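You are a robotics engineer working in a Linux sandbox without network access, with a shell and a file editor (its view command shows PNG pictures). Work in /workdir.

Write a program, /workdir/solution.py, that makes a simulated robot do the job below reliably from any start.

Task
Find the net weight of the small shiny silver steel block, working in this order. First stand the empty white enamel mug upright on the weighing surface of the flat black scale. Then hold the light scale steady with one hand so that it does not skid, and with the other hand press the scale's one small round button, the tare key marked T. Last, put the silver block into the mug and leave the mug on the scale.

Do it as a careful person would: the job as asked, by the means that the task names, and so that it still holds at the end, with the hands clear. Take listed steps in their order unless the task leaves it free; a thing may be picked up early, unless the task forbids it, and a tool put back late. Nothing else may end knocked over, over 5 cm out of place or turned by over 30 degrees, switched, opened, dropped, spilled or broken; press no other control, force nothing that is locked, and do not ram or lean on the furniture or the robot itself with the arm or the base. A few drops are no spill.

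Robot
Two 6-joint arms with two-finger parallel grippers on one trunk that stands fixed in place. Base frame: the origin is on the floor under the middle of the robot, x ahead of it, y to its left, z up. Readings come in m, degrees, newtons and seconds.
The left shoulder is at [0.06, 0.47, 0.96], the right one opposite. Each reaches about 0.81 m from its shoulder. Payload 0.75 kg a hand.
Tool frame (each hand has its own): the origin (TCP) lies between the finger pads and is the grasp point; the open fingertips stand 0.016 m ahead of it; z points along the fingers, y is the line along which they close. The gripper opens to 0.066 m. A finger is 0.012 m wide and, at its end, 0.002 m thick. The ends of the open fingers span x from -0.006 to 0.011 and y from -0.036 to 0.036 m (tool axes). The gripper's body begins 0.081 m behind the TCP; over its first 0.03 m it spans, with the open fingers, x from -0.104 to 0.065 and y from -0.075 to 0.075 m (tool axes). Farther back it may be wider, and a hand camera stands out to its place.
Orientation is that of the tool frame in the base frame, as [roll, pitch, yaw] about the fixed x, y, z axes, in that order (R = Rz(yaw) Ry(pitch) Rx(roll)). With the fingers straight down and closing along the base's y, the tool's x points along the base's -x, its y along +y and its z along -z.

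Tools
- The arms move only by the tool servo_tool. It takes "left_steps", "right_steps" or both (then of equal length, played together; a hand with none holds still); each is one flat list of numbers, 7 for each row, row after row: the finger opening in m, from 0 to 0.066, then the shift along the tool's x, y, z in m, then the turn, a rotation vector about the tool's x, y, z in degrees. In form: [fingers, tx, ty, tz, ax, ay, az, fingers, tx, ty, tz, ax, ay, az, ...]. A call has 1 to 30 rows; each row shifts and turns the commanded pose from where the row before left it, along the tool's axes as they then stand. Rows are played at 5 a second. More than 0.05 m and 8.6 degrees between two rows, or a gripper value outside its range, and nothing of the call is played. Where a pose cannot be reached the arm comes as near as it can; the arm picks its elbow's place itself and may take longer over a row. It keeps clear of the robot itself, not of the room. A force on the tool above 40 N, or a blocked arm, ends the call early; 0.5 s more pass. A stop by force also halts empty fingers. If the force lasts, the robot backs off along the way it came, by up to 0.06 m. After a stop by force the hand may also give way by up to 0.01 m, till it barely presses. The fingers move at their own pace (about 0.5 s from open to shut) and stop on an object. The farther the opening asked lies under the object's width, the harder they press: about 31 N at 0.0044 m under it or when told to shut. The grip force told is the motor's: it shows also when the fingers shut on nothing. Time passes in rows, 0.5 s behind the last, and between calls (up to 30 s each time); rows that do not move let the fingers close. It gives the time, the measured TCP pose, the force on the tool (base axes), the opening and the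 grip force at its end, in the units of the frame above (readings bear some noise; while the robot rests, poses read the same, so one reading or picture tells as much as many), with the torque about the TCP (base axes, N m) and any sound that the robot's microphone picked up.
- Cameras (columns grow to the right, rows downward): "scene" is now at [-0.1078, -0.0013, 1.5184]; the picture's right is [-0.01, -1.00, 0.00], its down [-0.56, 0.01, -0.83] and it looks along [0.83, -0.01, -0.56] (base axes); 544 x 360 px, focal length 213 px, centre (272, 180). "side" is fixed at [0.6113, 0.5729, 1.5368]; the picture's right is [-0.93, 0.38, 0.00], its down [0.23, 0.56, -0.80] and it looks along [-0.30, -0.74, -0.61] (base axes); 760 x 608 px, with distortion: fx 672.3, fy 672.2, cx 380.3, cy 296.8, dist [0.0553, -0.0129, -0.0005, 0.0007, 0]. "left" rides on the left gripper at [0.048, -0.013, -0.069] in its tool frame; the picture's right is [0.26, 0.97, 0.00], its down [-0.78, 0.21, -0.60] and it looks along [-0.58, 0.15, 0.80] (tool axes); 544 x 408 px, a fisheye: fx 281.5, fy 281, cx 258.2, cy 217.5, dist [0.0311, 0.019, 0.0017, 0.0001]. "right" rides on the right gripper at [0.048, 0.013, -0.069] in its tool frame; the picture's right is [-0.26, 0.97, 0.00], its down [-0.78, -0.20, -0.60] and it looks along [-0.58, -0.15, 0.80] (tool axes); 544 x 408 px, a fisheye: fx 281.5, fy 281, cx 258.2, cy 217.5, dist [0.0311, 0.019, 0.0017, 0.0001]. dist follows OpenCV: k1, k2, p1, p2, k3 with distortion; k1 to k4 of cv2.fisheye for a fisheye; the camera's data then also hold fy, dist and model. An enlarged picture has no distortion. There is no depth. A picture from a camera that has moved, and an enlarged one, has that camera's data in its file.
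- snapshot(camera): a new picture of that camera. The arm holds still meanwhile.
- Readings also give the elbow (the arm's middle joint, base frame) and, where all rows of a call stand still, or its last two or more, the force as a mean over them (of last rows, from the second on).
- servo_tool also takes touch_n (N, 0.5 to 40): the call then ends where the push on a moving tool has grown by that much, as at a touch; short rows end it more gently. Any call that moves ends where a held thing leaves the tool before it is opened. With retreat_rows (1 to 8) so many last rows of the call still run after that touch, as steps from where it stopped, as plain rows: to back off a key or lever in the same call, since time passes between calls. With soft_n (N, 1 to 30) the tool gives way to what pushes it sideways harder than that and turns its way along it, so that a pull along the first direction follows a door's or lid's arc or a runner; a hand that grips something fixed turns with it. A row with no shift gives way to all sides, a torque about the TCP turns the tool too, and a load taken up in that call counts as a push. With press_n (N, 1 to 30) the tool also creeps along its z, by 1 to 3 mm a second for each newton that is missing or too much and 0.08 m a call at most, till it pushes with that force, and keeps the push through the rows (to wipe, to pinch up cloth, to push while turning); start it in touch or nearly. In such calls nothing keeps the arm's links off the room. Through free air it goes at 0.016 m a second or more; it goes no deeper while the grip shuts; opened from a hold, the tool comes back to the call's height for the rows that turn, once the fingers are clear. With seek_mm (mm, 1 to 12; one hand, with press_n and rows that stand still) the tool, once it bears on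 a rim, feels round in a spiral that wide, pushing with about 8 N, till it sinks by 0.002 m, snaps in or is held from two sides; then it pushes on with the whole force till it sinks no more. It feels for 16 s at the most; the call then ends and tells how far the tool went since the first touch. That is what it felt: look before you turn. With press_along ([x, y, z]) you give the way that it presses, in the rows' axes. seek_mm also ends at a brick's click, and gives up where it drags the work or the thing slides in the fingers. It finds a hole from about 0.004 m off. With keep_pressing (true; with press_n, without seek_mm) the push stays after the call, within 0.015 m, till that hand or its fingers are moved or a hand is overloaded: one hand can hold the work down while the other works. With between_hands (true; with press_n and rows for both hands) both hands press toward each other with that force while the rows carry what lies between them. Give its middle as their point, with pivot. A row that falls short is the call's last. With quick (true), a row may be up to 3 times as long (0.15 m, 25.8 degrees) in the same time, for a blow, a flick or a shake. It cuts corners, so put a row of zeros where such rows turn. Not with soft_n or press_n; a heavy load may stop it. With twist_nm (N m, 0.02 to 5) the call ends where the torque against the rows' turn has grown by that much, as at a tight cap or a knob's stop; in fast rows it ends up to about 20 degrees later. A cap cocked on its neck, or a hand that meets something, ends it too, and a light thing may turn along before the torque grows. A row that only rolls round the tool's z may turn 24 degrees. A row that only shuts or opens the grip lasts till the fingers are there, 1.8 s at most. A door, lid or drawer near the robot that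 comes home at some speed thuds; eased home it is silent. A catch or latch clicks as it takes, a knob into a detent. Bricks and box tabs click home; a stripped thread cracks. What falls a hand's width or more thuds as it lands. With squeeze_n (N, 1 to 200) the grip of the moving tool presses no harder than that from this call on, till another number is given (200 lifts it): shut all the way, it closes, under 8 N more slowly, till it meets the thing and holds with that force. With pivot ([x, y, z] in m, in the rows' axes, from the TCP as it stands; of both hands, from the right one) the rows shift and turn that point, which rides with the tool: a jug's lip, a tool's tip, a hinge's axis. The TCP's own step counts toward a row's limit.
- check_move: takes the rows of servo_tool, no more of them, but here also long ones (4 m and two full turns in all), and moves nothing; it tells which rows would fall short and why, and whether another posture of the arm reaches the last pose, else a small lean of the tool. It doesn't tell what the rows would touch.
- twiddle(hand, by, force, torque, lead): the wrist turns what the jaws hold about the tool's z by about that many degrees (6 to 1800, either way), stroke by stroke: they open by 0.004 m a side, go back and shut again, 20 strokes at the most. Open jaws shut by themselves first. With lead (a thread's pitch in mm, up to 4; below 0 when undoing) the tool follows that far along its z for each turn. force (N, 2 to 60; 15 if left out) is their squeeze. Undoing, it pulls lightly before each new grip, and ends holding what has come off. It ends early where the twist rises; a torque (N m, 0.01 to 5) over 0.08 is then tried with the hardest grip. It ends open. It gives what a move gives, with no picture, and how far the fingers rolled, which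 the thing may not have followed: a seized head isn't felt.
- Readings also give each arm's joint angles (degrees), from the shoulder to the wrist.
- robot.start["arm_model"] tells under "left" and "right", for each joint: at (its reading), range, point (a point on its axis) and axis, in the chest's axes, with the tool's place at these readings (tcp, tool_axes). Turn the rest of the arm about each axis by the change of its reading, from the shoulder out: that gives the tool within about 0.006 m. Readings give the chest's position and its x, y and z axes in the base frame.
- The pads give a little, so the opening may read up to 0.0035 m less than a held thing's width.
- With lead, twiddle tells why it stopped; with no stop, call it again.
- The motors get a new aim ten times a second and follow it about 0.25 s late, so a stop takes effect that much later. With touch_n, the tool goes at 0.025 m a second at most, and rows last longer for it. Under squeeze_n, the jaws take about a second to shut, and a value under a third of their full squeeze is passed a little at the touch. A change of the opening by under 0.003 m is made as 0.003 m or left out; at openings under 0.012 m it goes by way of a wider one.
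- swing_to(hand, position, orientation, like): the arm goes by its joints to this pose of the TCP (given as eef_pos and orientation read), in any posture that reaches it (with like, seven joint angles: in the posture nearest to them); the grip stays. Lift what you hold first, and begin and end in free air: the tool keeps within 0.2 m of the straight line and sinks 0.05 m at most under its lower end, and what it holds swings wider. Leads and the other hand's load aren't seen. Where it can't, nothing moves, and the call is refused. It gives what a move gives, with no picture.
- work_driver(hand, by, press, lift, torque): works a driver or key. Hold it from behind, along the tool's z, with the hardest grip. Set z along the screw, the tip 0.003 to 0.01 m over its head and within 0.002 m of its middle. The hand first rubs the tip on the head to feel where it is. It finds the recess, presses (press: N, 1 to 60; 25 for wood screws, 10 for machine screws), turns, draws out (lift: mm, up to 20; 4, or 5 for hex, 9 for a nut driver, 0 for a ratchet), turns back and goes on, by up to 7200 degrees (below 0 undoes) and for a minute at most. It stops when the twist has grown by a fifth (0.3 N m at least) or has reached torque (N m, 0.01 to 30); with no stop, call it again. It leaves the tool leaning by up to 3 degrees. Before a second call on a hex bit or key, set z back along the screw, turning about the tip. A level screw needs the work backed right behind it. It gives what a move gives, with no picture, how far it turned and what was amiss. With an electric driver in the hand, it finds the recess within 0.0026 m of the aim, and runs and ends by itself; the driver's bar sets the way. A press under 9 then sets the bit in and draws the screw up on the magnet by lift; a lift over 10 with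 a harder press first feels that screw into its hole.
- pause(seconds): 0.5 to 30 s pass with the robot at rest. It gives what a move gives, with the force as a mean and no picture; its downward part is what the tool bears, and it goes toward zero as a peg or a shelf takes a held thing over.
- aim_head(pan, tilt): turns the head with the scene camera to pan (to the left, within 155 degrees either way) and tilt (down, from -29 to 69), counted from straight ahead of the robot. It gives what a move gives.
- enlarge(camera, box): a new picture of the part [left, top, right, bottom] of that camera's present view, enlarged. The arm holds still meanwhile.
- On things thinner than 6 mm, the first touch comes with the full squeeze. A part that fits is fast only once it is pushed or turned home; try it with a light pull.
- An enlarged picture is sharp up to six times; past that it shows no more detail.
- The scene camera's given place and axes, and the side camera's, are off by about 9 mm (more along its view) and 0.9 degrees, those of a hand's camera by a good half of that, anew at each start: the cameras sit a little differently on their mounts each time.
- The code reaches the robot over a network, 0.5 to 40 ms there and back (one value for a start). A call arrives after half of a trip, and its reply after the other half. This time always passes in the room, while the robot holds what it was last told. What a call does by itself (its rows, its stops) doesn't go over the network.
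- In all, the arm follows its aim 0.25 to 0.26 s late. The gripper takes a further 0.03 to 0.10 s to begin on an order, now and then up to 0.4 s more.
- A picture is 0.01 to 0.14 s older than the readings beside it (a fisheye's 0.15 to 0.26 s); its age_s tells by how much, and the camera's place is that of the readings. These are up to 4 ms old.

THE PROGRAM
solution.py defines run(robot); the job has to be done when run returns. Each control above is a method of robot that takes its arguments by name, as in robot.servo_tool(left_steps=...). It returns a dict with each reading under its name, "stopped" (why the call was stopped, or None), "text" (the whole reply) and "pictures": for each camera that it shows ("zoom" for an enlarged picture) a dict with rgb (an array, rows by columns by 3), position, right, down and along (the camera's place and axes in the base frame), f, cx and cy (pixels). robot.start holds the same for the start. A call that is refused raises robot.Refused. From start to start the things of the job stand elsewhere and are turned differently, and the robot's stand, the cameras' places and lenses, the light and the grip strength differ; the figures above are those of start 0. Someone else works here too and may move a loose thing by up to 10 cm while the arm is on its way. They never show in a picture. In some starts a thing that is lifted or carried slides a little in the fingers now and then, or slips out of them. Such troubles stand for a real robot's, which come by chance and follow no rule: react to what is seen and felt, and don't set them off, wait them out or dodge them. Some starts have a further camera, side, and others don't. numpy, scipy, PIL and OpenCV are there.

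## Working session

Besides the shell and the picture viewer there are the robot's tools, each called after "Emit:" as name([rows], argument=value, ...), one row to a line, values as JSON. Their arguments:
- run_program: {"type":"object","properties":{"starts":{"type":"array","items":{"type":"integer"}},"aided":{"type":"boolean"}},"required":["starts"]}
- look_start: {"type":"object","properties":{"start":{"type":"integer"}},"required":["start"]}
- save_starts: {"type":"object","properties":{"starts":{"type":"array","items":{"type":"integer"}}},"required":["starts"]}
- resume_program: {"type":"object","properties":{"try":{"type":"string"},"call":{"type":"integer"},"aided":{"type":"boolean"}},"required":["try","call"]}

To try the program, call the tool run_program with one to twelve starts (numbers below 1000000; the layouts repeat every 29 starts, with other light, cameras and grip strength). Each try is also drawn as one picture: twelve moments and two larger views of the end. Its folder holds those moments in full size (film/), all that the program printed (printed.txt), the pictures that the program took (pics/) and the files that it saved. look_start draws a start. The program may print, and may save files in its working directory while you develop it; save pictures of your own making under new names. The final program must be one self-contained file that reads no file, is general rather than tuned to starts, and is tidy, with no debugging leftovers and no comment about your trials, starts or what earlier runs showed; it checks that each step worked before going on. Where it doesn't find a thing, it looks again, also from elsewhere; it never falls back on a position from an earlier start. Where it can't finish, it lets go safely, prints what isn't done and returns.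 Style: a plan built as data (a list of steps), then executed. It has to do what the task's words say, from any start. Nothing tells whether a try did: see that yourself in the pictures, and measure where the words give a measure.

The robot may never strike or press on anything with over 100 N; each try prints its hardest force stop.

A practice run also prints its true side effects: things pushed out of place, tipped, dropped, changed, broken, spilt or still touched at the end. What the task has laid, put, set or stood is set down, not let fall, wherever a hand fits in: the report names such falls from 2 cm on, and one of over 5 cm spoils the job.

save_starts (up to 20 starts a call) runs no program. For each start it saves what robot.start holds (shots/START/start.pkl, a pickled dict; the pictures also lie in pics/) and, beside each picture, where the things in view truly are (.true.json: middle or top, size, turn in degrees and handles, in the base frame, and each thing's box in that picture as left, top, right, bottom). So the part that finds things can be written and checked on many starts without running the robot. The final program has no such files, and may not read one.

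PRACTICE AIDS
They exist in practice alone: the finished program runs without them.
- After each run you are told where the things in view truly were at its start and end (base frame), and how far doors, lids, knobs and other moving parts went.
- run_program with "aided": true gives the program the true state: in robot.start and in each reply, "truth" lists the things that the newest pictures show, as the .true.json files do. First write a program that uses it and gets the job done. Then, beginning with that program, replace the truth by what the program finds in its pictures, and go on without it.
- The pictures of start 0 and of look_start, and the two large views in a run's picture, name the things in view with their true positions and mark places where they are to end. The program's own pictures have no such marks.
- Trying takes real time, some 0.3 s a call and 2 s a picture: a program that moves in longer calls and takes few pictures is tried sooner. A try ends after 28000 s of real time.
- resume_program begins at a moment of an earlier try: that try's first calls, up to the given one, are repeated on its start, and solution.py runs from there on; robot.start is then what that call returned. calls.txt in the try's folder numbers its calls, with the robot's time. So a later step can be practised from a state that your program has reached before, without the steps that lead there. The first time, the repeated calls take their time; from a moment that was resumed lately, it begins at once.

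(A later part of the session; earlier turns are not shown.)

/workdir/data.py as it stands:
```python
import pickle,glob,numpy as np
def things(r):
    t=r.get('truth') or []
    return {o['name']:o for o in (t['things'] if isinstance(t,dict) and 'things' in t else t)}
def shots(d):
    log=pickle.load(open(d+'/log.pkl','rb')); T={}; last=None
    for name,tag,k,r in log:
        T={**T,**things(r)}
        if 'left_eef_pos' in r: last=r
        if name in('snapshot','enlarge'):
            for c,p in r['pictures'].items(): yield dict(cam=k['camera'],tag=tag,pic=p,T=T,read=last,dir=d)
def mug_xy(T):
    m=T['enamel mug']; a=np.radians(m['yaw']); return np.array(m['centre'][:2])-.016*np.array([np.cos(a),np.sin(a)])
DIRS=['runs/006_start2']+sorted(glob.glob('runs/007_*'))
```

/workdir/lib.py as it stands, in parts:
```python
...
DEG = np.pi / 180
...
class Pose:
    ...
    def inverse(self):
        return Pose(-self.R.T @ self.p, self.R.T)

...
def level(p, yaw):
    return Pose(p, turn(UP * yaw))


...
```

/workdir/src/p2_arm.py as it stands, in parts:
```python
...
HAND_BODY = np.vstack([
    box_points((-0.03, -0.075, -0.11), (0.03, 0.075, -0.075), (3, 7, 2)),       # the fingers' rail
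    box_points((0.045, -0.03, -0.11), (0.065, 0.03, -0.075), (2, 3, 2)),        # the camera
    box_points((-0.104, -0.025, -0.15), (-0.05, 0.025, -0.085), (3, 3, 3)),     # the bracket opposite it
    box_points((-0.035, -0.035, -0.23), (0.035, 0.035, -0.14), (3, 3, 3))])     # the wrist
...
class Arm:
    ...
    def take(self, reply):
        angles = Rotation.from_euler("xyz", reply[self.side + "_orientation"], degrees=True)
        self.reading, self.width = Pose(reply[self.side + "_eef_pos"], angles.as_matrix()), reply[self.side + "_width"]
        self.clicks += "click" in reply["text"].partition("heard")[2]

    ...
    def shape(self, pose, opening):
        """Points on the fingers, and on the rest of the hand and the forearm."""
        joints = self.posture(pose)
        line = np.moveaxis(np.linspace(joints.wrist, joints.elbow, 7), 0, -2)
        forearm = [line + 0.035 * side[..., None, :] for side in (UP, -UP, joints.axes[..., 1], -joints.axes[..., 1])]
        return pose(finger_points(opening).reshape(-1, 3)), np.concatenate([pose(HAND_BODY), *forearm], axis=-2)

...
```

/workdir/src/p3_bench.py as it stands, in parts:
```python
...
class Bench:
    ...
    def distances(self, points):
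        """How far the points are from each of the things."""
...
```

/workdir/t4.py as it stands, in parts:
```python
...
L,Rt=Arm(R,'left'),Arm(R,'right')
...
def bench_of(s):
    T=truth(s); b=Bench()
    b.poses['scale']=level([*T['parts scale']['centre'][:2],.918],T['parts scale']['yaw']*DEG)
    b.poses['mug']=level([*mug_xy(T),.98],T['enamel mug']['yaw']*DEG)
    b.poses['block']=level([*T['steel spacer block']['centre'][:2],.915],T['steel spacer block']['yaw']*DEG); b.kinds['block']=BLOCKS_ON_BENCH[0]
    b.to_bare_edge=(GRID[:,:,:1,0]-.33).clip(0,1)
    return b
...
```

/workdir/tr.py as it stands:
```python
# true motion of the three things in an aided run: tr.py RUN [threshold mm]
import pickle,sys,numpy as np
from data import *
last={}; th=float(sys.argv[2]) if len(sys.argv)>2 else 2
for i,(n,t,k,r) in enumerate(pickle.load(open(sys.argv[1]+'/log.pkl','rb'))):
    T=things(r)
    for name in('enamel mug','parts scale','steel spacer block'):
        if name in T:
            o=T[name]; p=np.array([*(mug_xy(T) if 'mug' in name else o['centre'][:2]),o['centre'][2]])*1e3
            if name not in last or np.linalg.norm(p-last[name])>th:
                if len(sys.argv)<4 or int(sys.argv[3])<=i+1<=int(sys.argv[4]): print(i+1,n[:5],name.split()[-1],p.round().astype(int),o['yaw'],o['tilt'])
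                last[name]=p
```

Emit:
run_program(starts=[20,5,9,23], aided=true)

```text
start 20: the program ran to its end; ended at 432 s after 301 calls; force stops 0; side effects: none; picture: runs/019_start20/film.png
truly, at the start (base frame, m): enamel mug middle [0.348, -0.019, 0.94], turned -170.0 degrees; parts scale pan top [0.503, 0.217, 0.918], turned 11.0 degrees; parts scale middle [0.506, 0.199, 0.909], turned 11.0 degrees; parts scale tare button middle [0.577, 0.125, 0.919], slid to -0.0 (shut 0.0, open 0.002); steel spacer block middle [0.344, 0.098, 0.907], turned 107.0 degrees; wire splice with sleeve middle [0.4, -0.55, 0.907], turned 100.0 degrees; tinned lug on a board middle [0.4, -0.37, 0.911], turned -90.0 degrees; dial gauge plunger middle [0.55, -0.29, 1.054], slid to -0.0 (shut 0.0, open 0.03); solder spool middle [0.5, -0.403, 0.914], turned -90.0 degrees; dial gauge stand middle [0.563, -0.29, 0.995], turned -90.0 degrees; tapper spindle middle [0.46, -0.81, 1.06], slid to 0.0 (shut 0.0, open 0.012); finishing rag middle [0.533, 0.364, 0.902], its own corners [[0.613, 0.328, 0.901], [0.609, 0.328, 0.903], [0.46, 0.331, 0.901], [0.457, 0.334, 0.901]], 55% lying open; tapper crank middle [0.46, -0.869, 1.151], turned to 0.0 degrees (shut 0.0, open 4320.0); powder coated bracket middle [0.34, 0.55, 0.917], turned 100.0 degrees; paint shaker switch middle [0.654, 0.11, 0.929], turned to -0.0 degrees (shut 0.0, open 50.0)
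truly, at the end (base frame, m): enamel mug middle [0.492, 0.208, 0.958], turned -144.0 degrees; parts scale pan top [0.503, 0.217, 0.918], turned 11.0 degrees; parts scale middle [0.506, 0.199, 0.909], turned 11.0 degrees; parts scale tare button middle [0.577, 0.125, 0.919], slid to -0.0 (shut 0.0, open 0.002); steel spacer block middle [0.344, 0.098, 0.907], turned 107.0 degrees; powder coated bracket middle [0.34, 0.55, 0.917], turned 100.0 degrees; wire splice with sleeve middle [0.4, -0.55, 0.907], turned 100.0 degrees; tinned lug on a board middle [0.4, -0.37, 0.911], turned -90.0 degrees; gummed carburetor middle [0.42, 0.65, 0.926], turned 105.0 degrees; solder spool middle [0.5, -0.403, 0.914], turned -90.0 degrees; dial gauge plunger middle [0.55, -0.29, 1.054], slid to -0.0 (shut 0.0, open 0.03); finishing rag middle [0.533, 0.364, 0.902], its own corners [[0.613, 0.328, 0.901], [0.609, 0.328, 0.903], [0.46, 0.331, 0.901], [0.457, 0.334, 0.901]], 55% lying open; tapper spindle middle [0.46, -0.81, 1.06], slid to 0.0 (shut 0.0, open 0.012); dial gauge stand middle [0.563, -0.29, 0.995], turned -90.0 degrees
truly, parts that move: parts scale tare button slides from 0 (shut) to 2 (open) mm: -0 at the start, -0 to -0 on the way, -0 at the end; dial gauge plunger slides from 0 (shut) to 30 (open) mm: -0 at the start, -0 to -0 on the way, -0 at the end; tapper spindle slides from 0 (shut) to 12 (open) mm: 0 at the start, 0 to 0 on the way, 0 at the end; tapper crank turns from 0 (shut) to 4320 (open) degrees: 0 at the start, 0 to 0 on the way, 0 at the end; paint shaker switch turns from 0 (shut) to 50 (open) degrees: -0 at the start, -0 to -0 on the way, -0 at the end; paint shaker cradle turns from -40 (shut) to 40 (open) degrees: -40 at the start, -40 to -40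 on the way, -40 at the end; ultrasonic cleaner switch turns from 0 (shut) to 50 (open) degrees: -0 at the start, -0 to -0 on the way, -0 at the end; tape drawer slides from 0 (shut) to 328 (open) mm: 0 at the start, 0 to 0 on the way, 0 at the end
Trying to hold the scale and press its tare key: the scale is not where it was
Trying to hold the scale and press its tare key: the scale is not where it was
Trying to hold the scale and press its tare key: the scale is not where it was
Trying to hold the scale and press its tare key: the scale is not where it was
Trying to hold the scale and press its tare key: the scale is not where it was
Trying to hold the scale and press its tare key: the scale is not where it was
Not done: hold the scale and press its tare key; put the block into the mug

start 5: the program ran to its end; ended at 244 s after 165 calls; force stops 0; side effects: none; picture: runs/019_start5/film.png
truly, at the start (base frame, m): enamel mug middle [0.436, 0.097, 0.94], turned 95.0 degrees; parts scale pan top [0.549, 0.311, 0.918], turned -3.0 degrees; parts scale middle [0.548, 0.293, 0.909], turned -3.0 degrees; parts scale tare button middle [0.598, 0.204, 0.919], slid to -0.0 (shut 0.0, open 0.002); steel spacer block middle [0.311, 0.262, 0.907], turned 94.0 degrees; wire splice with sleeve middle [0.4, -0.45, 0.907], turned 100.0 degrees; tapper spindle middle [0.46, -0.71, 1.06], slid to 0.0 (shut 0.0, open 0.012); tinned lug on a board middle [0.4, -0.27, 0.911], turned -90.0 degrees; tapper crank middle [0.46, -0.769, 1.151], turned to 0.0 degrees (shut 0.0, open 4320.0); solder spool middle [0.5, -0.303, 0.914], turned -90.0 degrees; dial gauge plunger middle [0.55, -0.19, 1.054], slid to -0.0 (shut 0.0, open 0.03); finishing rag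 middle [0.533, 0.464, 0.902], its own corners [[0.613, 0.428, 0.901], [0.609, 0.428, 0.903], [0.46, 0.431, 0.901], [0.457, 0.434, 0.901]], 55% lying open; marker drawer middle [0.476, -0.548, 0.765], slid to 0.0 (shut 0.0, open 0.328); powder coated bracket middle [0.34, 0.65, 0.917], turned 100.0 degrees; dial gauge stand middle [0.563, -0.19, 0.995], turned -90.0 degrees
truly, at the end (base frame, m): enamel mug middle [0.538, 0.287, 0.958], turned 131.0 degrees; parts scale pan top [0.547, 0.274, 0.918], turned -3.0 degrees; parts scale middle [0.546, 0.256, 0.909], turned -3.0 degrees; hydraulic shop press middle [-2.18, -0.37, 0.765], turned 90.0 degrees; parts scale tare button middle [0.596, 0.167, 0.919], slid to -0.0 (shut 0.0, open 0.002); steel spacer block middle [0.548, 0.272, 0.929], turned 164.0 degrees; wire splice with sleeve middle [0.4, -0.45, 0.907], turned 100.0 degrees; powder coated bracket middle [0.34, 0.65, 0.917], turned 100.0 degrees; tapper spindle middle [0.46, -0.71, 1.06], slid to 0.0 (shut 0.0, open 0.012); tinned lug on a board middle [0.4, -0.27, 0.911], turned -90.0 degrees; tapper crank middle [0.46, -0.769, 1.151], turned to 0.0 degrees (shut 0.0, open 4320.0); finishing rag middle [0.534, 0.452, 0.902], its own corners [[0.612, 0.409, 0.901], [0.608, 0.41, 0.903], [0.452, 0.429, 0.902], [0.457, 0.426, 0.901]], 57% lying open; gummed carburetor middle [0.42, 0.75, 0.926], turned 105.0 degrees; solder spool middle [0.5, -0.303, 0.914], turned -90.0 degrees; dial gauge plunger middle [0.55, -0.19, 1.054], slid to -0.0 (shut 0.0, open 0.03)
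truly, parts that move: parts scale tare button slides from 0 (shut) to 2 (open) mm: -0 at the start, -0 to 1.4 on the way, -0 at the end; tapper spindle slides from 0 (shut) to 12 (open) mm: 0 at the start, 0 to 0 on the way, 0 at the end; tapper crank turns from 0 (shut) to 4320 (open) degrees: 0 at the start, 0 to 0 on the way, 0 at the end; dial gauge plunger slides from 0 (shut) to 30 (open) mm: -0 at the start, -0 to -0 on the way, -0 at the end; marker drawer slides from 0 (shut) to 328 (open) mm: 0 at the start, 0 to 0 on the way, 0 at the end; paint shaker switch turns from 0 (shut) to 50 (open) degrees: -0 at the start, -0 to -0 on the way, -0 at the end; paint shaker cradle turns from -40 (shut) to 40 (open) degrees: -40 at the start, -40 to -40 on the way, -40 at the end; ultrasonic cleaner switch turns from 0 (shut) to 50 (open) degrees: -0 at the start, -0 to -0 on the way, -0 at the end
Done; the display could not be read.

start 9: the program ran to its end; ended at 250 s after 172 calls; force stops 0; side effects: none; picture: runs/019_start9/film.png
truly, at the start (base frame, m): enamel mug middle [0.505, -0.088, 0.94], turned 74.0 degrees; parts scale pan top [0.575, 0.107, 0.918], turned 97.0 degrees; parts scale middle [0.593, 0.109, 0.909], turned 97.0 degrees; parts scale tare button middle [0.672, 0.174, 0.919], slid to -0.0 (shut 0.0, open 0.002); steel spacer block middle [0.425, 0.223, 0.907], turned -9.0 degrees; tinned lug on a board middle [0.5, -0.37, 0.911], turned -90.0 degrees; dial gauge plunger middle [0.65, -0.29, 1.054], slid to -0.0 (shut 0.0, open 0.03)
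truly, at the end (base frame, m): enamel mug middle [0.571, 0.12, 0.958], turned 107.0 degrees; parts scale pan top [0.577, 0.11, 0.918], turned 97.0 degrees; parts scale middle [0.595, 0.112, 0.909], turned 97.0 degrees; parts scale tare button middle [0.674, 0.177, 0.919], slid to -0.0 (shut 0.0, open 0.002); steel spacer block middle [0.578, 0.097, 0.929], turned -48.0 degrees; powder coated bracket middle [0.44, 0.55, 0.917], turned 100.0 degrees; wire splice with sleeve middle [0.5, -0.55, 0.907], turned 100.0 degrees; tinned lug on a board middle [0.5, -0.37, 0.911], turned -90.0 degrees; gummed carburetor middle [0.52, 0.65, 0.926], turned 105.0 degrees; solder spool middle [0.6, -0.402, 0.914], turned -90.0 degrees
truly, parts that move: parts scale tare button slides from 0 (shut) to 2 (open) mm: -0 at the start, -0 to 2 on the way, -0 at the end; dial gauge plunger slides from 0 (shut) to 30 (open) mm: -0 at the start, -0 to -0 on the way, -0 at the end; paint shaker switch turns from 0 (shut) to 50 (open) degrees: -0 at the start, -0 to -0 on the way, -0 at the end; screwdriver drawer slides from 0 (shut) to 328 (open) mm: -0 at the start, -0 to -0 on the way, -0 at the end; soldering station dial turns from 0 (shut) to 200 (open) degrees: 0 at the start, 0 to 0 on the way, 0 at the end; tape drawer slides from 0 (shut) to 328 (open) mm: 0 at the start, 0 to 0 on the way, 0 at the end; paint shaker cradle turns from -40 (shut) to 40 (open) degrees: -40 at the start, -40 to -40 on the way, -40 at the end; ultrasonic cleaner switch turns from 0 (shut) to 50 (open) degrees: -0 at the start, -0 to -0 on the way, -0 at the end
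Done; the display shows a net weight of 140 g.

start 23: the program ran to its end; ended at 162 s after 126 calls; force stops 0; side effects: none; picture: runs/019_start23/film.png
truly, at the start (base frame, m): enamel mug middle [0.4, -0.243, 0.94], turned -142.0 degrees; parts scale pan top [0.531, 0.067, 0.918], turned -96.0 degrees; parts scale middle [0.513, 0.069, 0.909], turned -96.0 degrees; hydraulic shop press middle [-2.18, -0.62, 0.765], turned 90.0 degrees; parts scale tare button middle [0.422, 0.022, 0.919], slid to -0.0 (shut 0.0, open 0.002); steel spacer block middle [0.303, -0.13, 0.907], turned -23.0 degrees; dial gauge plunger middle [0.55, -0.44, 1.054], slid to -0.0 (shut 0.0, open 0.03); finishing rag middle [0.533, 0.214, 0.902], its own corners [[0.613, 0.178, 0.901], [0.609, 0.178, 0.903], [0.46, 0.181, 0.901], [0.457, 0.184, 0.901]], 55% lying open; powder coated bracket middle [0.34, 0.4, 0.917], turned 100.0 degrees; tinned lug on a board middle [0.4, -0.52, 0.911], turned -90.0 degrees; dial gauge stand middle [0.563, -0.44, 0.995], turned -90.0 degrees; soldering iron lead middle [0.624, -0.294, 0.906]
truly, at the end (base frame, m): enamel mug middle [0.544, 0.075, 0.958], turned 150.0 degrees; parts scale pan top [0.531, 0.067, 0.918], turned -96.0 degrees; parts scale middle [0.513, 0.069, 0.909], turned -96.0 degrees; hydraulic shop press middle [-2.18, -0.62, 0.765], turned 90.0 degrees; parts scale tare button middle [0.422, 0.022, 0.919], slid to -0.0 (shut 0.0, open 0.002); steel spacer block middle [0.303, -0.13, 0.907], turned -23.0 degrees; powder coated bracket middle [0.34, 0.4, 0.917], turned 100.0 degrees; gummed carburetor middle [0.42, 0.5, 0.926], turned 105.0 degrees; tinned lug on a board middle [0.4, -0.52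, 0.911], turned -90.0 degrees; dial gauge plunger middle [0.55, -0.44, 1.054], slid to -0.0 (shut 0.0, open 0.03); solder spool middle [0.5, -0.553, 0.914], turned -90.0 degrees; wire splice with sleeve middle [0.4, -0.7, 0.907], turned 100.0 degrees; dial gauge stand middle [0.563, -0.44, 0.995], turned -90.0 degrees; rusty coat hook middle [0.4, 0.75, 0.919], turned 110.0 degrees
truly, parts that move: parts scale tare button slides from 0 (shut) to 2 (open) mm: -0 at the start, -0 to -0 on the way, -0 at the end; dial gauge plunger slides from 0 (shut) to 30 (open) mm: -0 at the start, -0 to -0 on the way, -0 at the end; paint shaker switch turns from 0 (shut) to 50 (open) degrees: -0 at the start, -0 to -0 on the way, -0 at the end; paint shaker cradle turns from -40 (shut) to 40 (open) degrees: -40 at the start, -40 to -40 on the way, -40 at the end; tape drawer slides from 0 (shut) to 328 (open) mm: 0 at the start, 0 to 0 on the way, 0 at the end; screwdriver drawer slides from 0 (shut) to 328 (open) mm: -0 at the start, -0 to -0 on the way, -0 at the end; soldering station dial turns from 0 (shut) to 200 (open) degrees: 0 at the start, 0 to 0 on the way, 0 at the end; ultrasonic cleaner switch turns from 0 (shut) to 50 (open) degrees: -0 at the start, -0 to -0 on the way, -0 at the end
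Trying to stand the mug on the scale: the mug is out of reach
Trying to stand the mug on the scale: the mug is out of reach
Trying to stand the mug on the scale: the mug is out of reach
Trying to stand the mug on the scale: the mug is out of reach
Trying to stand the mug on the scale: the mug is out of reach
Trying to stand the mug on the scale: the mug is out of reach
Not done: stand the mug on the scale; hold the scale and press its tare key; put the block into the mug
```

```bash
cd /workdir && ./nv runs/019_start20 | sed -n 8,32p; cat pv.py
```

```text
 43 44.3 grip l ((0.03),) w 0.0296 0.1 
 50 49.7 SURVEY scale [ 5.3 -2.2 0. ] -0.3 mug [ 6.2 -2.8 -0.2] -6.0 block [ 4.1 -1.2 1.1] -2.7 end 0.4
 50 49.7 plan Tare 9.4 right False
 56 57.8 MEASURE l scale scale [-1.3 -0.3 1.6] -0.2 mug [-1. -0.3 2. ] -6.0 block [-2.5 0.7 2.7] -2.7
 65 70.8 MEASURE r scale scale [ 4.4 0.4 -5.7] -0.4 mug [ 8.2 6.2 -9.6] -6.0 block [ 3.2 1.4 -4.6] -2.7
 65 70.8 plan Tare 8.3 right False
 71 76.2 MEASURE r scale scale [-2.5 4.2 -2.2] -0.3 mug [ 1.3 9.9 -6.1] -6.0 block [-3.7 5.2 -1.1] -2.7
 72 77.9 grip r (0,) w 0.0 25.4 
 98 102.5 READ press r False miss [5.4 6.4 0.8] bear 11.8 F [4.5, 5.8, 11.3] scale [506. 199. 918.]
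104 108.3 SETBACK the scale is not where it was
114 121.8 SURVEY scale [ 5.2 -2.2 0. ] -0.2 mug [ 6.1 -2.9 -0.2] -6.0 block [ 4. -1.3 1.1] -2.7 end 2.4
114 121.8 plan Tare 9.4 right False
120 129.8 MEASURE l scale scale [-1.5 -0.5 1.7] -0.3 mug [-1.1 -0.3 2.2] -6.0 block [-2.7 0.5 2.8] -2.7
129 142.9 MEASURE r scale scale [ 4.4 1.7 -6.8] -0.6 mug [ 8. 6.9 -9.6] -6.0 block [ 3.2 2.7 -5.7] -2.7
129 142.9 plan Tare 8.3 right False
135 148.1 MEASURE r scale scale [-2.7 4.2 -1.7] -0.4 mug [ 0.9 9.4 -4.5] -6.0 block [-3.8 5.2 -0.6] -2.7
136 149.8 grip r (0,) w 0.0 26.0 
149 162.2 READ press r False miss [4.6 3. 0.3] bear 11.3 F [6.4, 9.9, 12.9] scale [506. 199. 918.]
155 168.0 SETBACK the scale is not where it was
165 181.2 SURVEY scale [ 5.2 -2.2 0. ] -0.2 mug [ 6.2 -2.8 -0.2] -6.0 block [ 4.1 -1.2 1.1] -2.7 end 4.7
165 181.2 plan Tare 9.4 right False
171 189.4 MEASURE l scale scale [-1.4 -0.5 1.5] -0.2 mug [-1.1 -0.3 2.1] -6.0 block [-2.5 0.5 2.6] -2.7
180 202.3 MEASURE r scale scale [ 4. 1.9 -6.5] -0.5 mug [ 7.7 7.3 -9.5] -6.0 block [ 2.8 2.9 -5.4] -2.7
180 202.3 plan Tare 8.3 right False
186 207.8 MEASURE r scale scale [-2.9 3.9 -1.8] -0.3 mug [ 0.9 9.3 -4.8] -6.0 block [-4. 4.9 -0.7] -2.7
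# montage of the program's pictures with fits: pv.py RUN cols scale [call numbers]
import sys,pickle,numpy as np,cv2; from mont import mont
log=pickle.load(open(sys.argv[1]+'/log.pkl','rb')); want=[int(a) for a in sys.argv[4:]]
ims=[];lab=[];cur=None
for i,(n,t,k,r) in enumerate(log):
    if n in('snapshot','enlarge'):
        cur=None
        if (not want and k['camera']!='scene') or i+1 in want:
            cur=((list(r['pictures'].values())[0]['rgb']/255)**.75*255).astype('uint8').copy(); ims.append(cur); lab.append('%d %s'%(i+1,k['camera']))
    elif n=='locate' and cur is not None:
        if r['points'] is not None:
            for u in r['points']:
                if np.abs(u).max()<2000: cv2.circle(cur,(int(u[0]),int(u[1])),1,{'scale':(0,255,0),'mug':(255,0,255),'block':(255,0,0)}[t],-1)
        m=np.unpackbits(k['clear'])[:cur.shape[0]*cur.shape[1]].reshape(cur.shape[:2])
        cv2.drawContours(cur,cv2.findContours(1-m,cv2.RETR_LIST,cv2.CHAIN_APPROX_SIMPLE)[0],-1,(0,255,255),1)
mont(ims,'/tmp/b.png',int(sys.argv[2]),float(sys.argv[3]),lab)
```

```bash
cd /workdir && ./nv runs/019_start23 | head -8; echo; ./nv runs/019_start5 | cut -c1-120 | grep -E 'READ|plan|SURVEY|!!'; echo; ./nv runs/019_start9 | grep -E 'READ|plan|!!'
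```

```text
 9 5.2 SURVEY scale [20.1 0.4 0. ] 0.5 mug [21.8 -6.5 -0.2] 2.0 block [18.9 -3.2 1.3] -0.7 end 0.9
 15 11.9 MEASURE r scale scale [ 5.7 -3. -4. ] 1.2 mug [ 7.4 -10. -4.2] 2.0 block [ 4.5 -6.6 -2.7] -0.7
 21 18.4 MEASURE r mug scale [ 5.7 -3. -4. ] 1.2 mug [ 0.7 -3.5 -2.4] 2.0 block [ 4.5 -6.6 -2.7] -0.7
 21 18.4 plan Move 1.9 goal t0 grip t0
 27 25.1 MEASURE r mug scale [ 5.7 -3. -4. ] 1.2 mug [ 0.3 -4.8 -2. ] 2.0 block [ 4.5 -6.6 -2.7] -0.7
 28 26.5 grip r (0.044,) w 0.044 0.0 
 33 31.9 grip r (0,) w 0.0041 32.9 
 43 43.9 grip r ((0.03),) w 0.0304 0.0 

 9 3.7 SURVEY scale [-3.3 5.7 0. ] 0.2 mug [-2.4 5.1 -0.1] -7.0 block [-3.9 3.8 0. ] 0.5 end 1.0
 39 35.4 SURVEY scale [-5.1 3.9 0. ] 0.3 mug [-4.9 4.8 -0.1] 45.0 block [-5.5 2.9 -0. ] 0.4 end 1.8
 51 47.3 plan Move 0.2 goal t12 grip t12
 81 79.7 SURVEY scale [-4.9 4. 0. ] 0.4 mug [-3.9 5.8 -0.4] 28.8 block [-5.1 3.1 -0.1] 0.4 end 3.5
 81 79.7 plan Tare 11.8 right False
 96 100.3 plan Tare 11.6 right False
116 120.1 READ press r False miss [ 0.9 4.2 -0.5] bear 11.1 F [1.3, 2.7, 9.2] scale [546. 256. 918.]
128 132.9 READ hold False w 0.0 bear 11.0 scale [546. 256. 918.]
131 135.7 !! servo_tool None : click
131 135.7 READ press l True miss [-1. 0.4 -2. ] bear -26.7 F [25.6, -14.1, 5.1] scale [546. 256. 918.]
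133 137.8 READ hold False w 0.0 bear 11.0 scale [546. 256. 918.]
143 152.7 SURVEY scale [-4.9 3.9 0. ] 0.3 mug [-4.1 5.8 -0.4] 28.8 block [-5.2 3. -0.1] 0.1 end 6.9
150 159.9 READ weigh None scale [546. 256. 918.]
157 166.8 SURVEY scale [-4.9 3.9 0. ] 0.3 mug [-4. 5.8 -0.4] 28.8 block [-4.9 3.2 -0.1] 0.5 end 7.5
171 189.0 plan Move 1.9 goal t15 grip t39
212 228.8 SURVEY scale [-4.9 4. 0. ] 0.3 mug [-3.5 6.6 -0.4] 28.8 block [ 8.3 -121.9 21.5] 45.3 end 8.1
219 236.9 READ weigh None scale [546. 256. 918.]

 21 19.7 plan Move 4.7 goal t22 grip t21
 60 64.6 plan Move 1.7 goal t37 grip t37
 91 96.2 plan Tare 8.1 right True
106 114.2 plan Tare 7.4 right True
129 138.2 READ hold True w 0.039 bear -21.6 scale [594. 111. 918.]
134 142.7 !! servo_tool None : click
134 142.7 READ press l True miss [ 2.8 -1.3 -1. ] bear -2.7 F [9.2, -1.8, 7.6] scale [594. 111. 918.]
136 145.3 READ hold True w 0.0318 bear -22.4 scale [595. 112. 918.]
154 166.0 READ weigh 0 scale [595. 112. 918.]
174 188.4 plan Move 5.5 goal t40 grip t39
220 244.2 READ weigh 140 scale [595. 112. 918.]
```

```bash
cd /workdir && ./nv runs/019_start20 66 106; python3 - <<'E'
import pickle
log=pickle.load(open('/workdir/runs/019_start20/log.pkl','rb'))
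print([(i+1,k['camera']) for i,(n,t,k,r) in enumerate(log) if n in('snapshot',) and 50<i<110])
E
python3 pv.py runs/019_start20 2 1 54 63 69 103
```

```text
 67 75.2 nudge r miss [-1.8 1.1 3.7] sag [ 0.1 -2.2 -4. ] rot [ 0.4 -0.1 -0.3] F [4.3, 4.3, 6.5] w 0.0659
 67 75.2 travel r[t50 r11 s0.544] [454. 86.1 969.6] sag [ 0.1 -2.2 -4. ] rot [ 0.4 -0.1 -0.3]
 70 76.2 locate scale 0.84 109/180 sd 0.5
 70 76.2 lean r seen [-0.2 1.5 -0. ] sd [0.1 0.2 0.1] offs [ 0. -0.6 1.5 -0.4 1.3]
 71 76.2 locate mug None
 71 76.2 MEASURE r scale scale [-2.5 4.2 -2.2] -0.3 mug [ 1.3 9.9 -6.1] -6.0 block [-3.7 5.2 -1.1] -2.7
 72 77.9 grip r (0,) w 0.0 25.4 sag [-0.5 -2. -7.1]
 73 79.0 nudge r miss [-0.6 -1.1 -2.3] sag [ -1.2 -4.3 -12.2] rot [-0.5 -0.1 0.1] F [-11.5, -19.8, -2.3] w 0.0
 74 80.1 nudge r miss [-1.7 0.6 -2.3] sag [ -4.4 -2.7 -14.6] rot [ 0. -0.2 0.3] F [-14.0, -20.0, -0.1] w 0.0
 75 81.0 nudge r miss [-0.5 1.4 1.7] sag [ -4.9 -1.4 -13. ] rot [0.4 0.1 0. ] F [-15.5, -22.9, -1.2] w 0.0
 76 82.1 nudge r miss [-0.1 -1.2 -3.9] sag [-2.6 1.4 -5.8] rot [-0.2 0.4 -0.3] F [1.9, 2.0, 4.3] w 0.0
 77 83.1 nudge r miss [ 0.9 -1.7 -3.4] sag [ -2.4 -1.5 -36.4] rot [-0.5 0. -0.2] F [6.2, 9.5, -3.6] w 0.0
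 78 84.0 nudge r miss [-0.8 -0.5 -2.8] sag [ -3.2 -2.4 -40. ] rot [-0.3 0.4 0.2] F [-1.8, -2.5, -6.6] w 0.0
 79 84.9 nudge r miss [1. 0.1 0.6] sag [ -2.3 -2.1 -39.4] rot [ 0.1 -0. -0.3] F [-2.3, -4.9, -6.5] w 0.0
 98 102.5 READ press r False miss [5.4 6.4 0.8] bear 11.8 F [4.5, 5.8, 11.3] scale [506. 199. 918.]
100 107.3 nudge l miss [ 1. -1.7 -10. ] sag [ 0.3 -1.3 -2.9] rot [0.5 1.1 0. ] F [3.9, -2.3, 6.8] w 0.0655
100 107.3 travel l[t40 r44 s0.539] [570.2 148.6 978.4] sag [ 0.3 -1.3 -2.9] rot [0.5 1.1 0. ]
103 108.3 locate scale None
104 108.3 locate mug None
104 108.3 SETBACK the scale is not where it was
105 110.2 nudge l miss [ 0.2 1.6 -8.8] sag [ -0.3 -0.7 -33.4] rot [0.3 0.8 0.1] F [-0.4, -0.9, -8.3] w 0.0655
[(54, 'left'), (63, 'right'), (69, 'right'), (102, 'left')]
```

View /tmp/b.png

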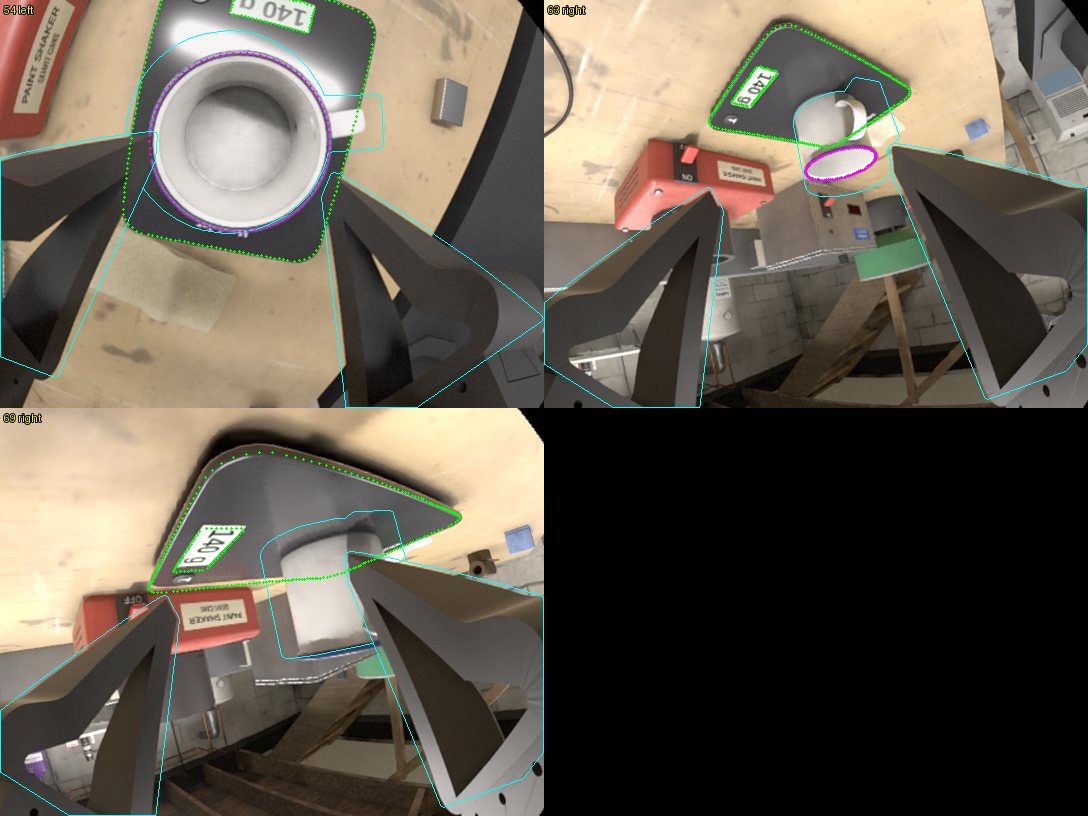

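```bash
cd /workdir && python3 pv.py runs/019_start20 2 1 102 && cp /tmp/b.png /tmp/b1.png; python3 - <<'E'
import pickle
log=pickle.load(open('/workdir/runs/019_start5/log.pkl','rb'))
print([(i+1,k['camera']) for i,(n,t,k,r) in enumerate(log) if n in('snapshot','enlarge') and 110<i])
E
python3 pv.py runs/019_start5 3 .8 120 144 148 213 217; python3 -c "
import cv2,numpy as np
a=cv2.imread('/tmp/b1.png')[:,:544];b=cv2.imread('/tmp/b.png');print(a.shape,b.shape)
a=cv2.resize(a,None,fx=.8,fy=.8);b[-a.shape[0]:,-a.shape[1]:]=a;cv2.imwrite('/tmp/b.png',b)"
```

```text
[(120, 'left'), (140, 'scene'), (144, 'scene'), (148, 'left'), (154, 'scene'), (161, 'left'), (168, 'left'), (175, 'left'), (189, 'left'), (204, 'scene'), (213, 'scene'), (217, 'left')]
(408, 544, 3) (652, 1305, 3)
```

View /tmp/b.png

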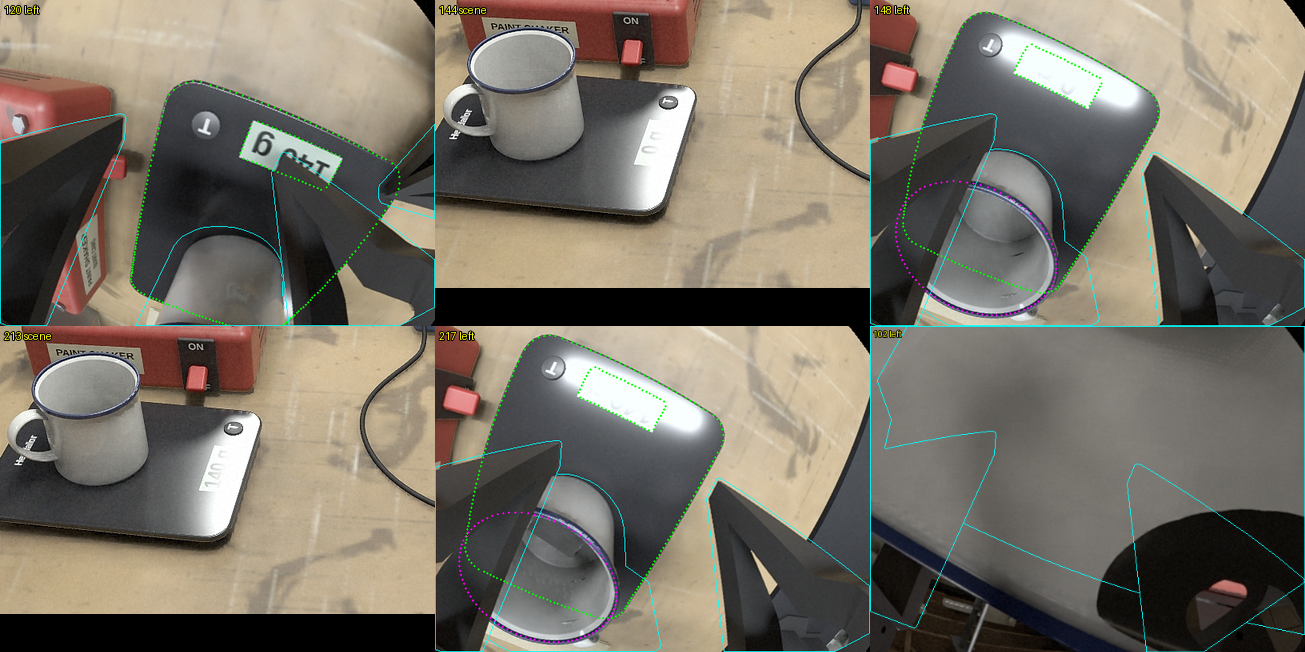

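```bash
cd /workdir && ./nv runs/019_start23 | sed -n 8,24p; python3 tr.py runs/019_start23 8 | head -20; python3 tr.py runs/019_start20 1.5 | tail -4; python3 - <<'E'
import pickle
log=pickle.load(open('/workdir/runs/019_start23/log.pkl','rb'))
print([(i+1,k['camera']) for i,(n,t,k,r) in enumerate(log) if n in('snapshot','enlarge') and i<90])
E
```

```text
 43 43.9 grip r ((0.03),) w 0.0304 0.0 
 52 55.0 MEASURE l scale scale [ 6.5 3.3 -7.7] 1.2 mug [ 3.2 2.1 -7.7] 7.0 block [ 5.3 -0.3 -6.4] -0.7
 58 59.2 MEASURE l mug scale [ 7.3 5.3 -3.5] 1.4 mug [ 8.6 2.5 -7.2] 7.0 block [ 6.1 1.8 -2.2] -0.7
 58 59.2 plan Move 1.8 goal t37 grip t37
 64 64.3 MEASURE l mug scale [ 8. -0.4 0.8] 1.3 mug [ 7.8 -0.8 0.7] 7.0 block [ 6.8 -3.9 2.1] -0.7
 65 65.8 grip l (0.044,) w 0.044 0.2 
 71 72.1 grip l (0,) w 0.005 33.4 
 78 81.2 grip l ((0.03),) w 0.03 0.1 
 85 87.3 SURVEY scale [19.6 0.5 0. ] 0.6 mug [23.8 1.2 -0.4] -30.0 block [17.8 -2.8 1.3] -0.6 end 4.8
 91 94.4 MEASURE r scale scale [ 4.8 -4. -3.1] 1.1 mug [ 3.3 -2.9 -3.6] -30.0 block [ 3.1 -7.2 -1.8] -0.6
 97 98.0 MEASURE r mug scale [ 4.8 -4. -3.1] 1.1 mug [ 6.4 -1.2 -5.4] -30.0 block [ 3.1 -7.2 -1.8] -0.6
 97 98.0 plan Move inf
 97 98.0 SETBACK the mug is out of reach
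102 99.9 SURVEY scale [19.7 0.5 0. ] 0.6 mug [24.1 1.2 -0.5] -30.0 block [18.1 -2.9 1.3] -0.7 end 6.3
108 106.9 MEASURE r scale scale [ 4.8 -3.9 -2.9] 1.0 mug [ 2.8 -3.3 -3.3] -30.0 block [ 3.2 -7.2 -1.6] -0.7
114 110.5 MEASURE r mug scale [ 4.8 -3.9 -2.9] 1.0 mug [ 6.4 -1.6 -5.6] -30.0 block [ 3.2 -7.2 -1.6] -0.7
114 110.5 plan Move inf
1 swing mug [ 413 -233  940] -142.0 0
1 swing scale [513  69 909] -96.0 0
1 swing block [ 303 -130  907] -23.0 0
34 servo mug [ 413 -236  974] -141.0 2
35 servo mug [ 394 -181  983] -157.0 2
36 servo mug [ 368 -113  984] -179.0 2
37 servo mug [343 -50 982] 158.0 2
38 servo mug [341 -49 961] 159.0 3
39 servo mug [342 -51 944] 154.0 3
71 servo mug [350 -49 941] 161.0 2
72 servo mug [368 -39 950] 168.0 28
73 servo mug [426  -9 965] 165.0 16
74 servo mug [490  29 968] 161.0 16
75 servo mug [556  66 970] 158.0 16
76 servo mug [550  69 962] 158.0 15
78 servo mug [558  67 958] 150.0 0
42 servo mug [506 217 960] -144.0 0
43 servo mug [505 218 958] -144.0 0
367 pause mug [505 216 960] -144.0 4
371 servo mug [505 217 958] -144.0 0
[(4, 'scene'), (5, 'scene'), (13, 'right'), (19, 'right'), (25, 'right'), (50, 'left'), (56, 'left'), (62, 'left'), (82, 'scene'), (89, 'right')]
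```

```bash
cd /workdir && ./nv runs/019_start23 64 79; ./nv runs/019_start23 33 43;  python3 tr.py runs/019_start23 .9 30 79 | tail -22
```

```text
 64 64.3 locate mug 1.00 60/88 sd 0.2
 64 64.3 MEASURE l mug scale [ 8. -0.4 0.8] 1.3 mug [ 7.8 -0.8 0.7] 7.0 block [ 6.8 -3.9 2.1] -0.7
 65 65.8 grip l (0.044,) w 0.044 0.2 sag [ 0.8 -0. -20.3]
 66 66.9 nudge l miss [-2.2 0.5 1.4] sag [-4.1 2.6 -8.4] rot [-0.2 0.1 -0.2] F [-8.6, 17.1, -1.9] w 0.044
 67 68.0 nudge l miss [-0.4 1. -1.9] sag [-3. 0.1 -2.7] rot [ 0.2 0. -0. ] F [-1.3, -3.4, 5.9] w 0.044
 68 68.9 nudge l miss [-0. 1.4 -4.3] sag [-3. 1.8 -7.1] rot [0.7 0.3 0. ] F [-7.0, 14.0, -0.1] w 0.044
 69 69.9 nudge l miss [ 0.5 -0.2 -4.3] sag [ -2.2 0.7 -26.2] rot [ 0.3 0.2 -0.4] F [1.6, -4.8, -5.0] w 0.044
 70 70.8 nudge l miss [-0.1 -0.2 -0.9] sag [ -2.2 0.5 -27.1] rot [ 0. 0.1 -0.3] F [0.1, 0.5, -5.9] w 0.044
 71 72.1 grip l (0,) w 0.005 33.4 sag [ -1.7 -0.1 -24.3]
 72 73.4 nudge l miss [ 0.1 0.1 -11.2] sag [ 1.6 -0.3 -35.9] rot [ 1. 0.6 -0.1] F [1.6, -1.6, -8.8] w 0.0104
 73 74.9 nudge l miss [-1.5 1.5 -2.2] sag [ -0.1 -1.8 -32.9] rot [0.3 0.1 0.1] F [10.9, -18.3, -1.4] w 0.0048
 74 76.5 nudge l miss [-1.2 1.5 -1.1] sag [ -3.2 2.1 -11.2] rot [ 0.4 0.3 -0.5] F [-14.4, 16.1, -5.3] w 0.0048
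 75 78.0 nudge l miss [-0.1 0.4 -1.2] sag [ -2.4 0.7 -11.8] rot [ 0.2 -0.1 -0.2] F [-20.2, 15.9, -8.3] w 0.0048
 76 78.9 nudge l miss [ 0.9 0.3 -5.4] sag [ 1.9 -1.6 -27.9] rot [-0. 0.6 0.2] F [21.7, -17.4, 5.4] w 0.0048
 77 79.8 nudge l miss [-0.2 0.9 9. ] sag [-0.7 0.5 3.9] rot [-0.5 -0.5 0. ] F [0.0, 0.0, 9.6] w 0.0049
 78 81.2 grip l (np.float64(0.03),) w 0.03 0.1 sag [-0.2 0.5 -5.2]
 79 82.9 nudge l miss [ 1. 1.7 -10.2] sag [ 3.7 1.2 -36.7] rot [ 0.5 0.5 -0.2] F [1.3, -0.1, -8.1] w 0.03
 33 31.9 grip r (0,) w 0.0041 32.9 sag [ 0.7 -0.7 -1.6]
 34 33.2 nudge r miss [ 0.8 -0.5 -9. ] sag [ -0. 0.2 -23.1] rot [-0.8 0.8 -0. ] F [1.3, 1.5, -10.3] w 0.0038
 35 34.5 nudge r miss [ 0.6 -0.4 0.2] sag [ 1.9 -1.1 -22.9] rot [0. 0. 0.4] F [1.6, 0.6, -9.5] w 0.0038
 36 36.0 nudge r miss [ 0.8 -0.3 1.5] sag [ 0.7 -2.5 -6.3] rot [-0.1 -0.3 0. ] F [-13.0, -13.7, -8.4] w 0.0038
 37 37.6 nudge r miss [ 0.7 -0.4 -0.5] sag [ 1.7 -3. -7.5] rot [ 0. 0.1 -0.3] F [-11.8, -18.5, -8.8] w 0.0038
 38 38.7 nudge r miss [-0.6 1.1 0.8] sag [ 1.5 -0.8 -2.9] rot [-0.2 -0.1 0.4] F [1.9, 2.0, 5.4] w 0.0038
 39 39.8 nudge r miss [-0.8 -0.4 -0.8] sag [-1.5 0.2 -3.7] rot [-0.1 -0.1 0.2] F [1.3, 2.8, 5.9] w 0.0034
 40 40.7 nudge r miss [0.3 0.5 2.4] sag [-1.3 0.6 -1.1] rot [ 0.2 -0.4 0.1] F [2.4, 3.2, 7.6] w 0.0034
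 41 41.6 nudge r miss [0.5 0.7 2.1] sag [-0.9 1.3 1. ] rot [ 0.3 -0.4 0. ] F [-3.2, -4.2, 6.0] w 0.0034
 42 42.6 nudge r miss [0.6 0.8 4.2] sag [-0.6 1.5 5.2] rot [ 0.5 -0.2 -0.2] F [3.8, 6.4, 15.1] w 0.0034
 43 43.9 grip r (np.float64(0.03),) w 0.0304 0.0 sag [-0.9 1.1 -1.8]
34 servo mug [ 413 -236  974] -141.0 2
35 servo mug [ 394 -181  983] -157.0 2
36 servo mug [ 368 -113  984] -179.0 2
37 servo mug [343 -50 982] 158.0 2
38 servo mug [341 -49 961] 159.0 3
39 servo mug [342 -51 944] 154.0 3
40 servo mug [343 -50 941] 154.0 2
41 servo mug [343 -49 941] 154.0 2
42 servo mug [343 -49 940] 153.0 1
71 servo mug [350 -49 941] 161.0 2
72 servo mug [368 -39 950] 168.0 28
73 servo mug [426  -9 965] 165.0 16
74 servo mug [490  29 968] 161.0 16
75 servo mug [556  66 970] 158.0 16
76 servo mug [550  69 962] 158.0 15
77 servo mug [553  67 962] 158.0 15
78 servo mug [558  67 958] 150.0 0
```

View /workdir/runs/019_start23/film.png

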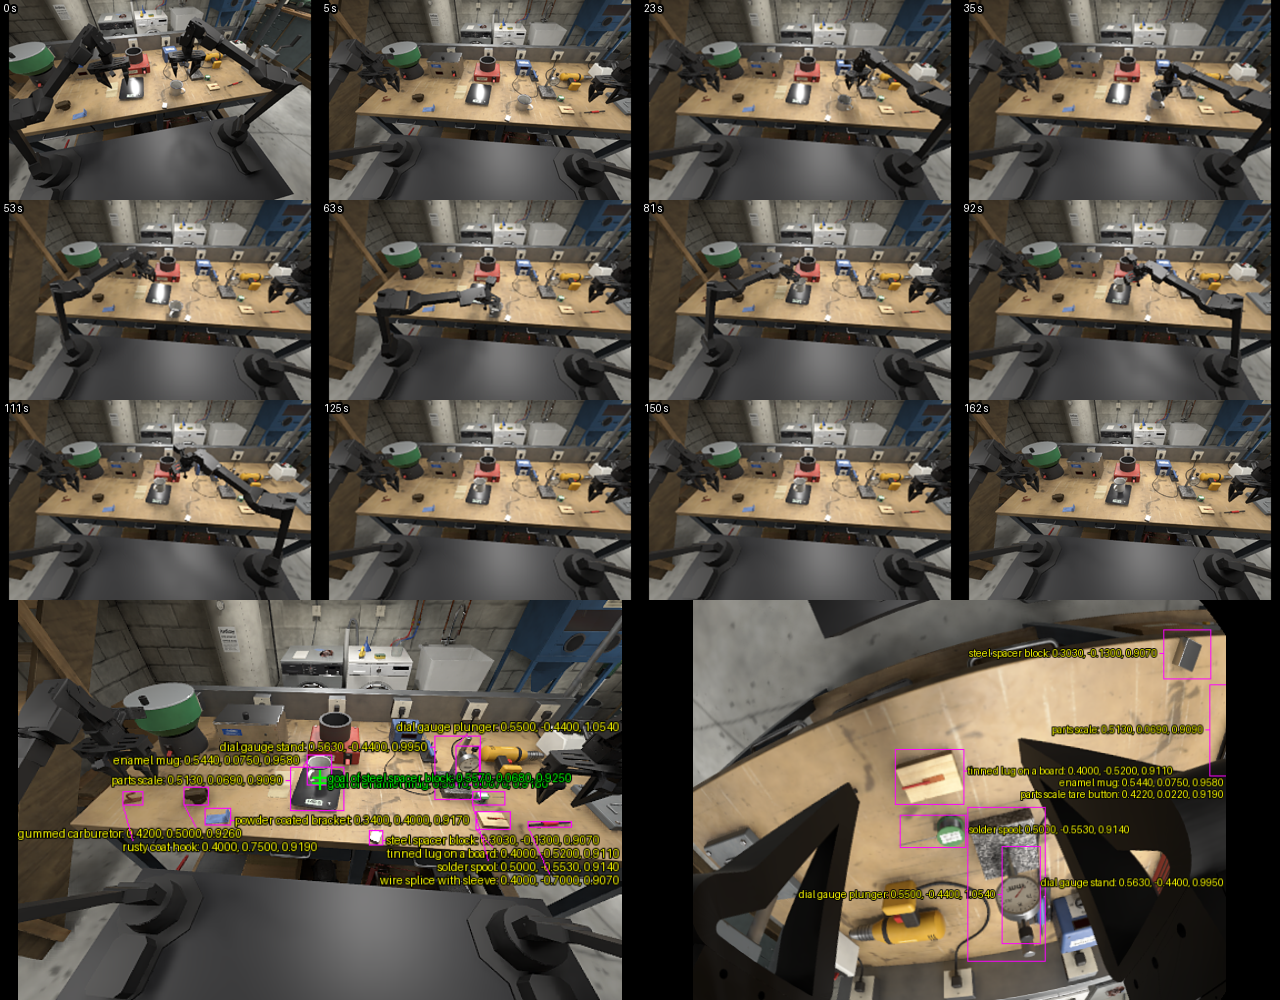

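```bash
cd /workdir && ./nv runs/019_start20 355 371 | cut -c1-170; cat > t7.py <<'E'
import pickle
from t4 import *
from data import things
log=pickle.load(open('runs/019_start20/log.pkl','rb'))
b=bench_of(20); b.poses['mug']=level([.505,.218,.998],-144*DEG)
for c in (101,152,203,254,305,366,367):
    n,_,k,r=log[c-1]
    if n not in('pause','servo_tool'): print(c,n); continue
    L.take(r); P=L.reading
    pts=P(HAND_BODY); d=b.distances(pts); i=d['mug'].argmin()
    print(c,n,P.p*1e3,'mug',d['mug'].min()*1e3,HAND_BODY[i]*1e3,'handle',d['handle'].min()*1e3, 'mug in tool', P.inverse()(b.poses['mug'].p)*1e3,'cam',b.distances(P(np.array([[.048,-.013,-.069]])))['mug']*1e3)
E
python3 t7.py
```

```text
364 412.2 READ press r False miss [4.1 4.6 0.6] bear 11.5 F [7.0, 12.1, 11.3] scale [506. 199. 918.]
366 417.5 nudge l miss [-0.2 -2.8 5.2] sag [ 0.2 -0.1 1.9] rot [-0.9 0.4 0.4] F [9.5, -3.1, 11.7] w 0.0655
366 417.5 travel l[t37 r65 s0.556] [569.5 146.7 979.5] sag [ 0.2 -0.1 1.9] rot [-0.9 0.4 0.4]
369 418.5 locate scale None
370 418.5 locate mug None
370 418.5 SETBACK the scale is not where it was
371 420.4 nudge l miss [ -0. 0.6 -11. ] sag [ 0.6 -2.4 -34.6] rot [1.1 0.7 0.1] F [-1.6, 0.0, -9.1] w 0.0655
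101 pause [571.3 146.7 966.3] mug 6.459550510464491 [ 30.   0. -75.] handle 34.44413380242951 mug in tool [ 57.1 -24.8 -81.3] cam [20.8]
152 pause [570.3 147.1 976.6] mug 7.6830750602996885 [ 65.  30. -75.] handle 35.423479649208154 mug in tool [ 61.7 -22.2 -73.8] cam [22.3]
203 servo_tool [ 252.   469.7 1156.5] mug 332.4189160553525 [-104.  -25.  -85.] handle 357.57734217661357 mug in tool [-253.9 -253.3  154.5] cam [409.5]
254 servo_tool [ 252.3  470.5 1156.6] mug 332.45599998935114 [-104.  -25.  -85.] handle 358.399912802283 mug in tool [-255.9 -251.5  155. ] cam [410.2]
305 servo_tool [ 252.3  469.8 1156.3] mug 331.6638638448733 [-104.  -25.  -85.] handle 357.23466868675814 mug in tool [-255.  -252.5  153.4] cam [409.3]
366 servo_tool [569.3 144.1 984.6] mug 6.581473205051773 [ 65.   0. -75.] handle 35.95341939777221 mug in tool [ 57.2 -47.8 -65. ] cam [9.]
367 pause [569.6 141.8 984.4] mug 5.339242651937616 [ 65.   0. -75.] handle 34.91533492207283 mug in tool [ 58.4 -47.2 -67.2] cam [8.3]
```

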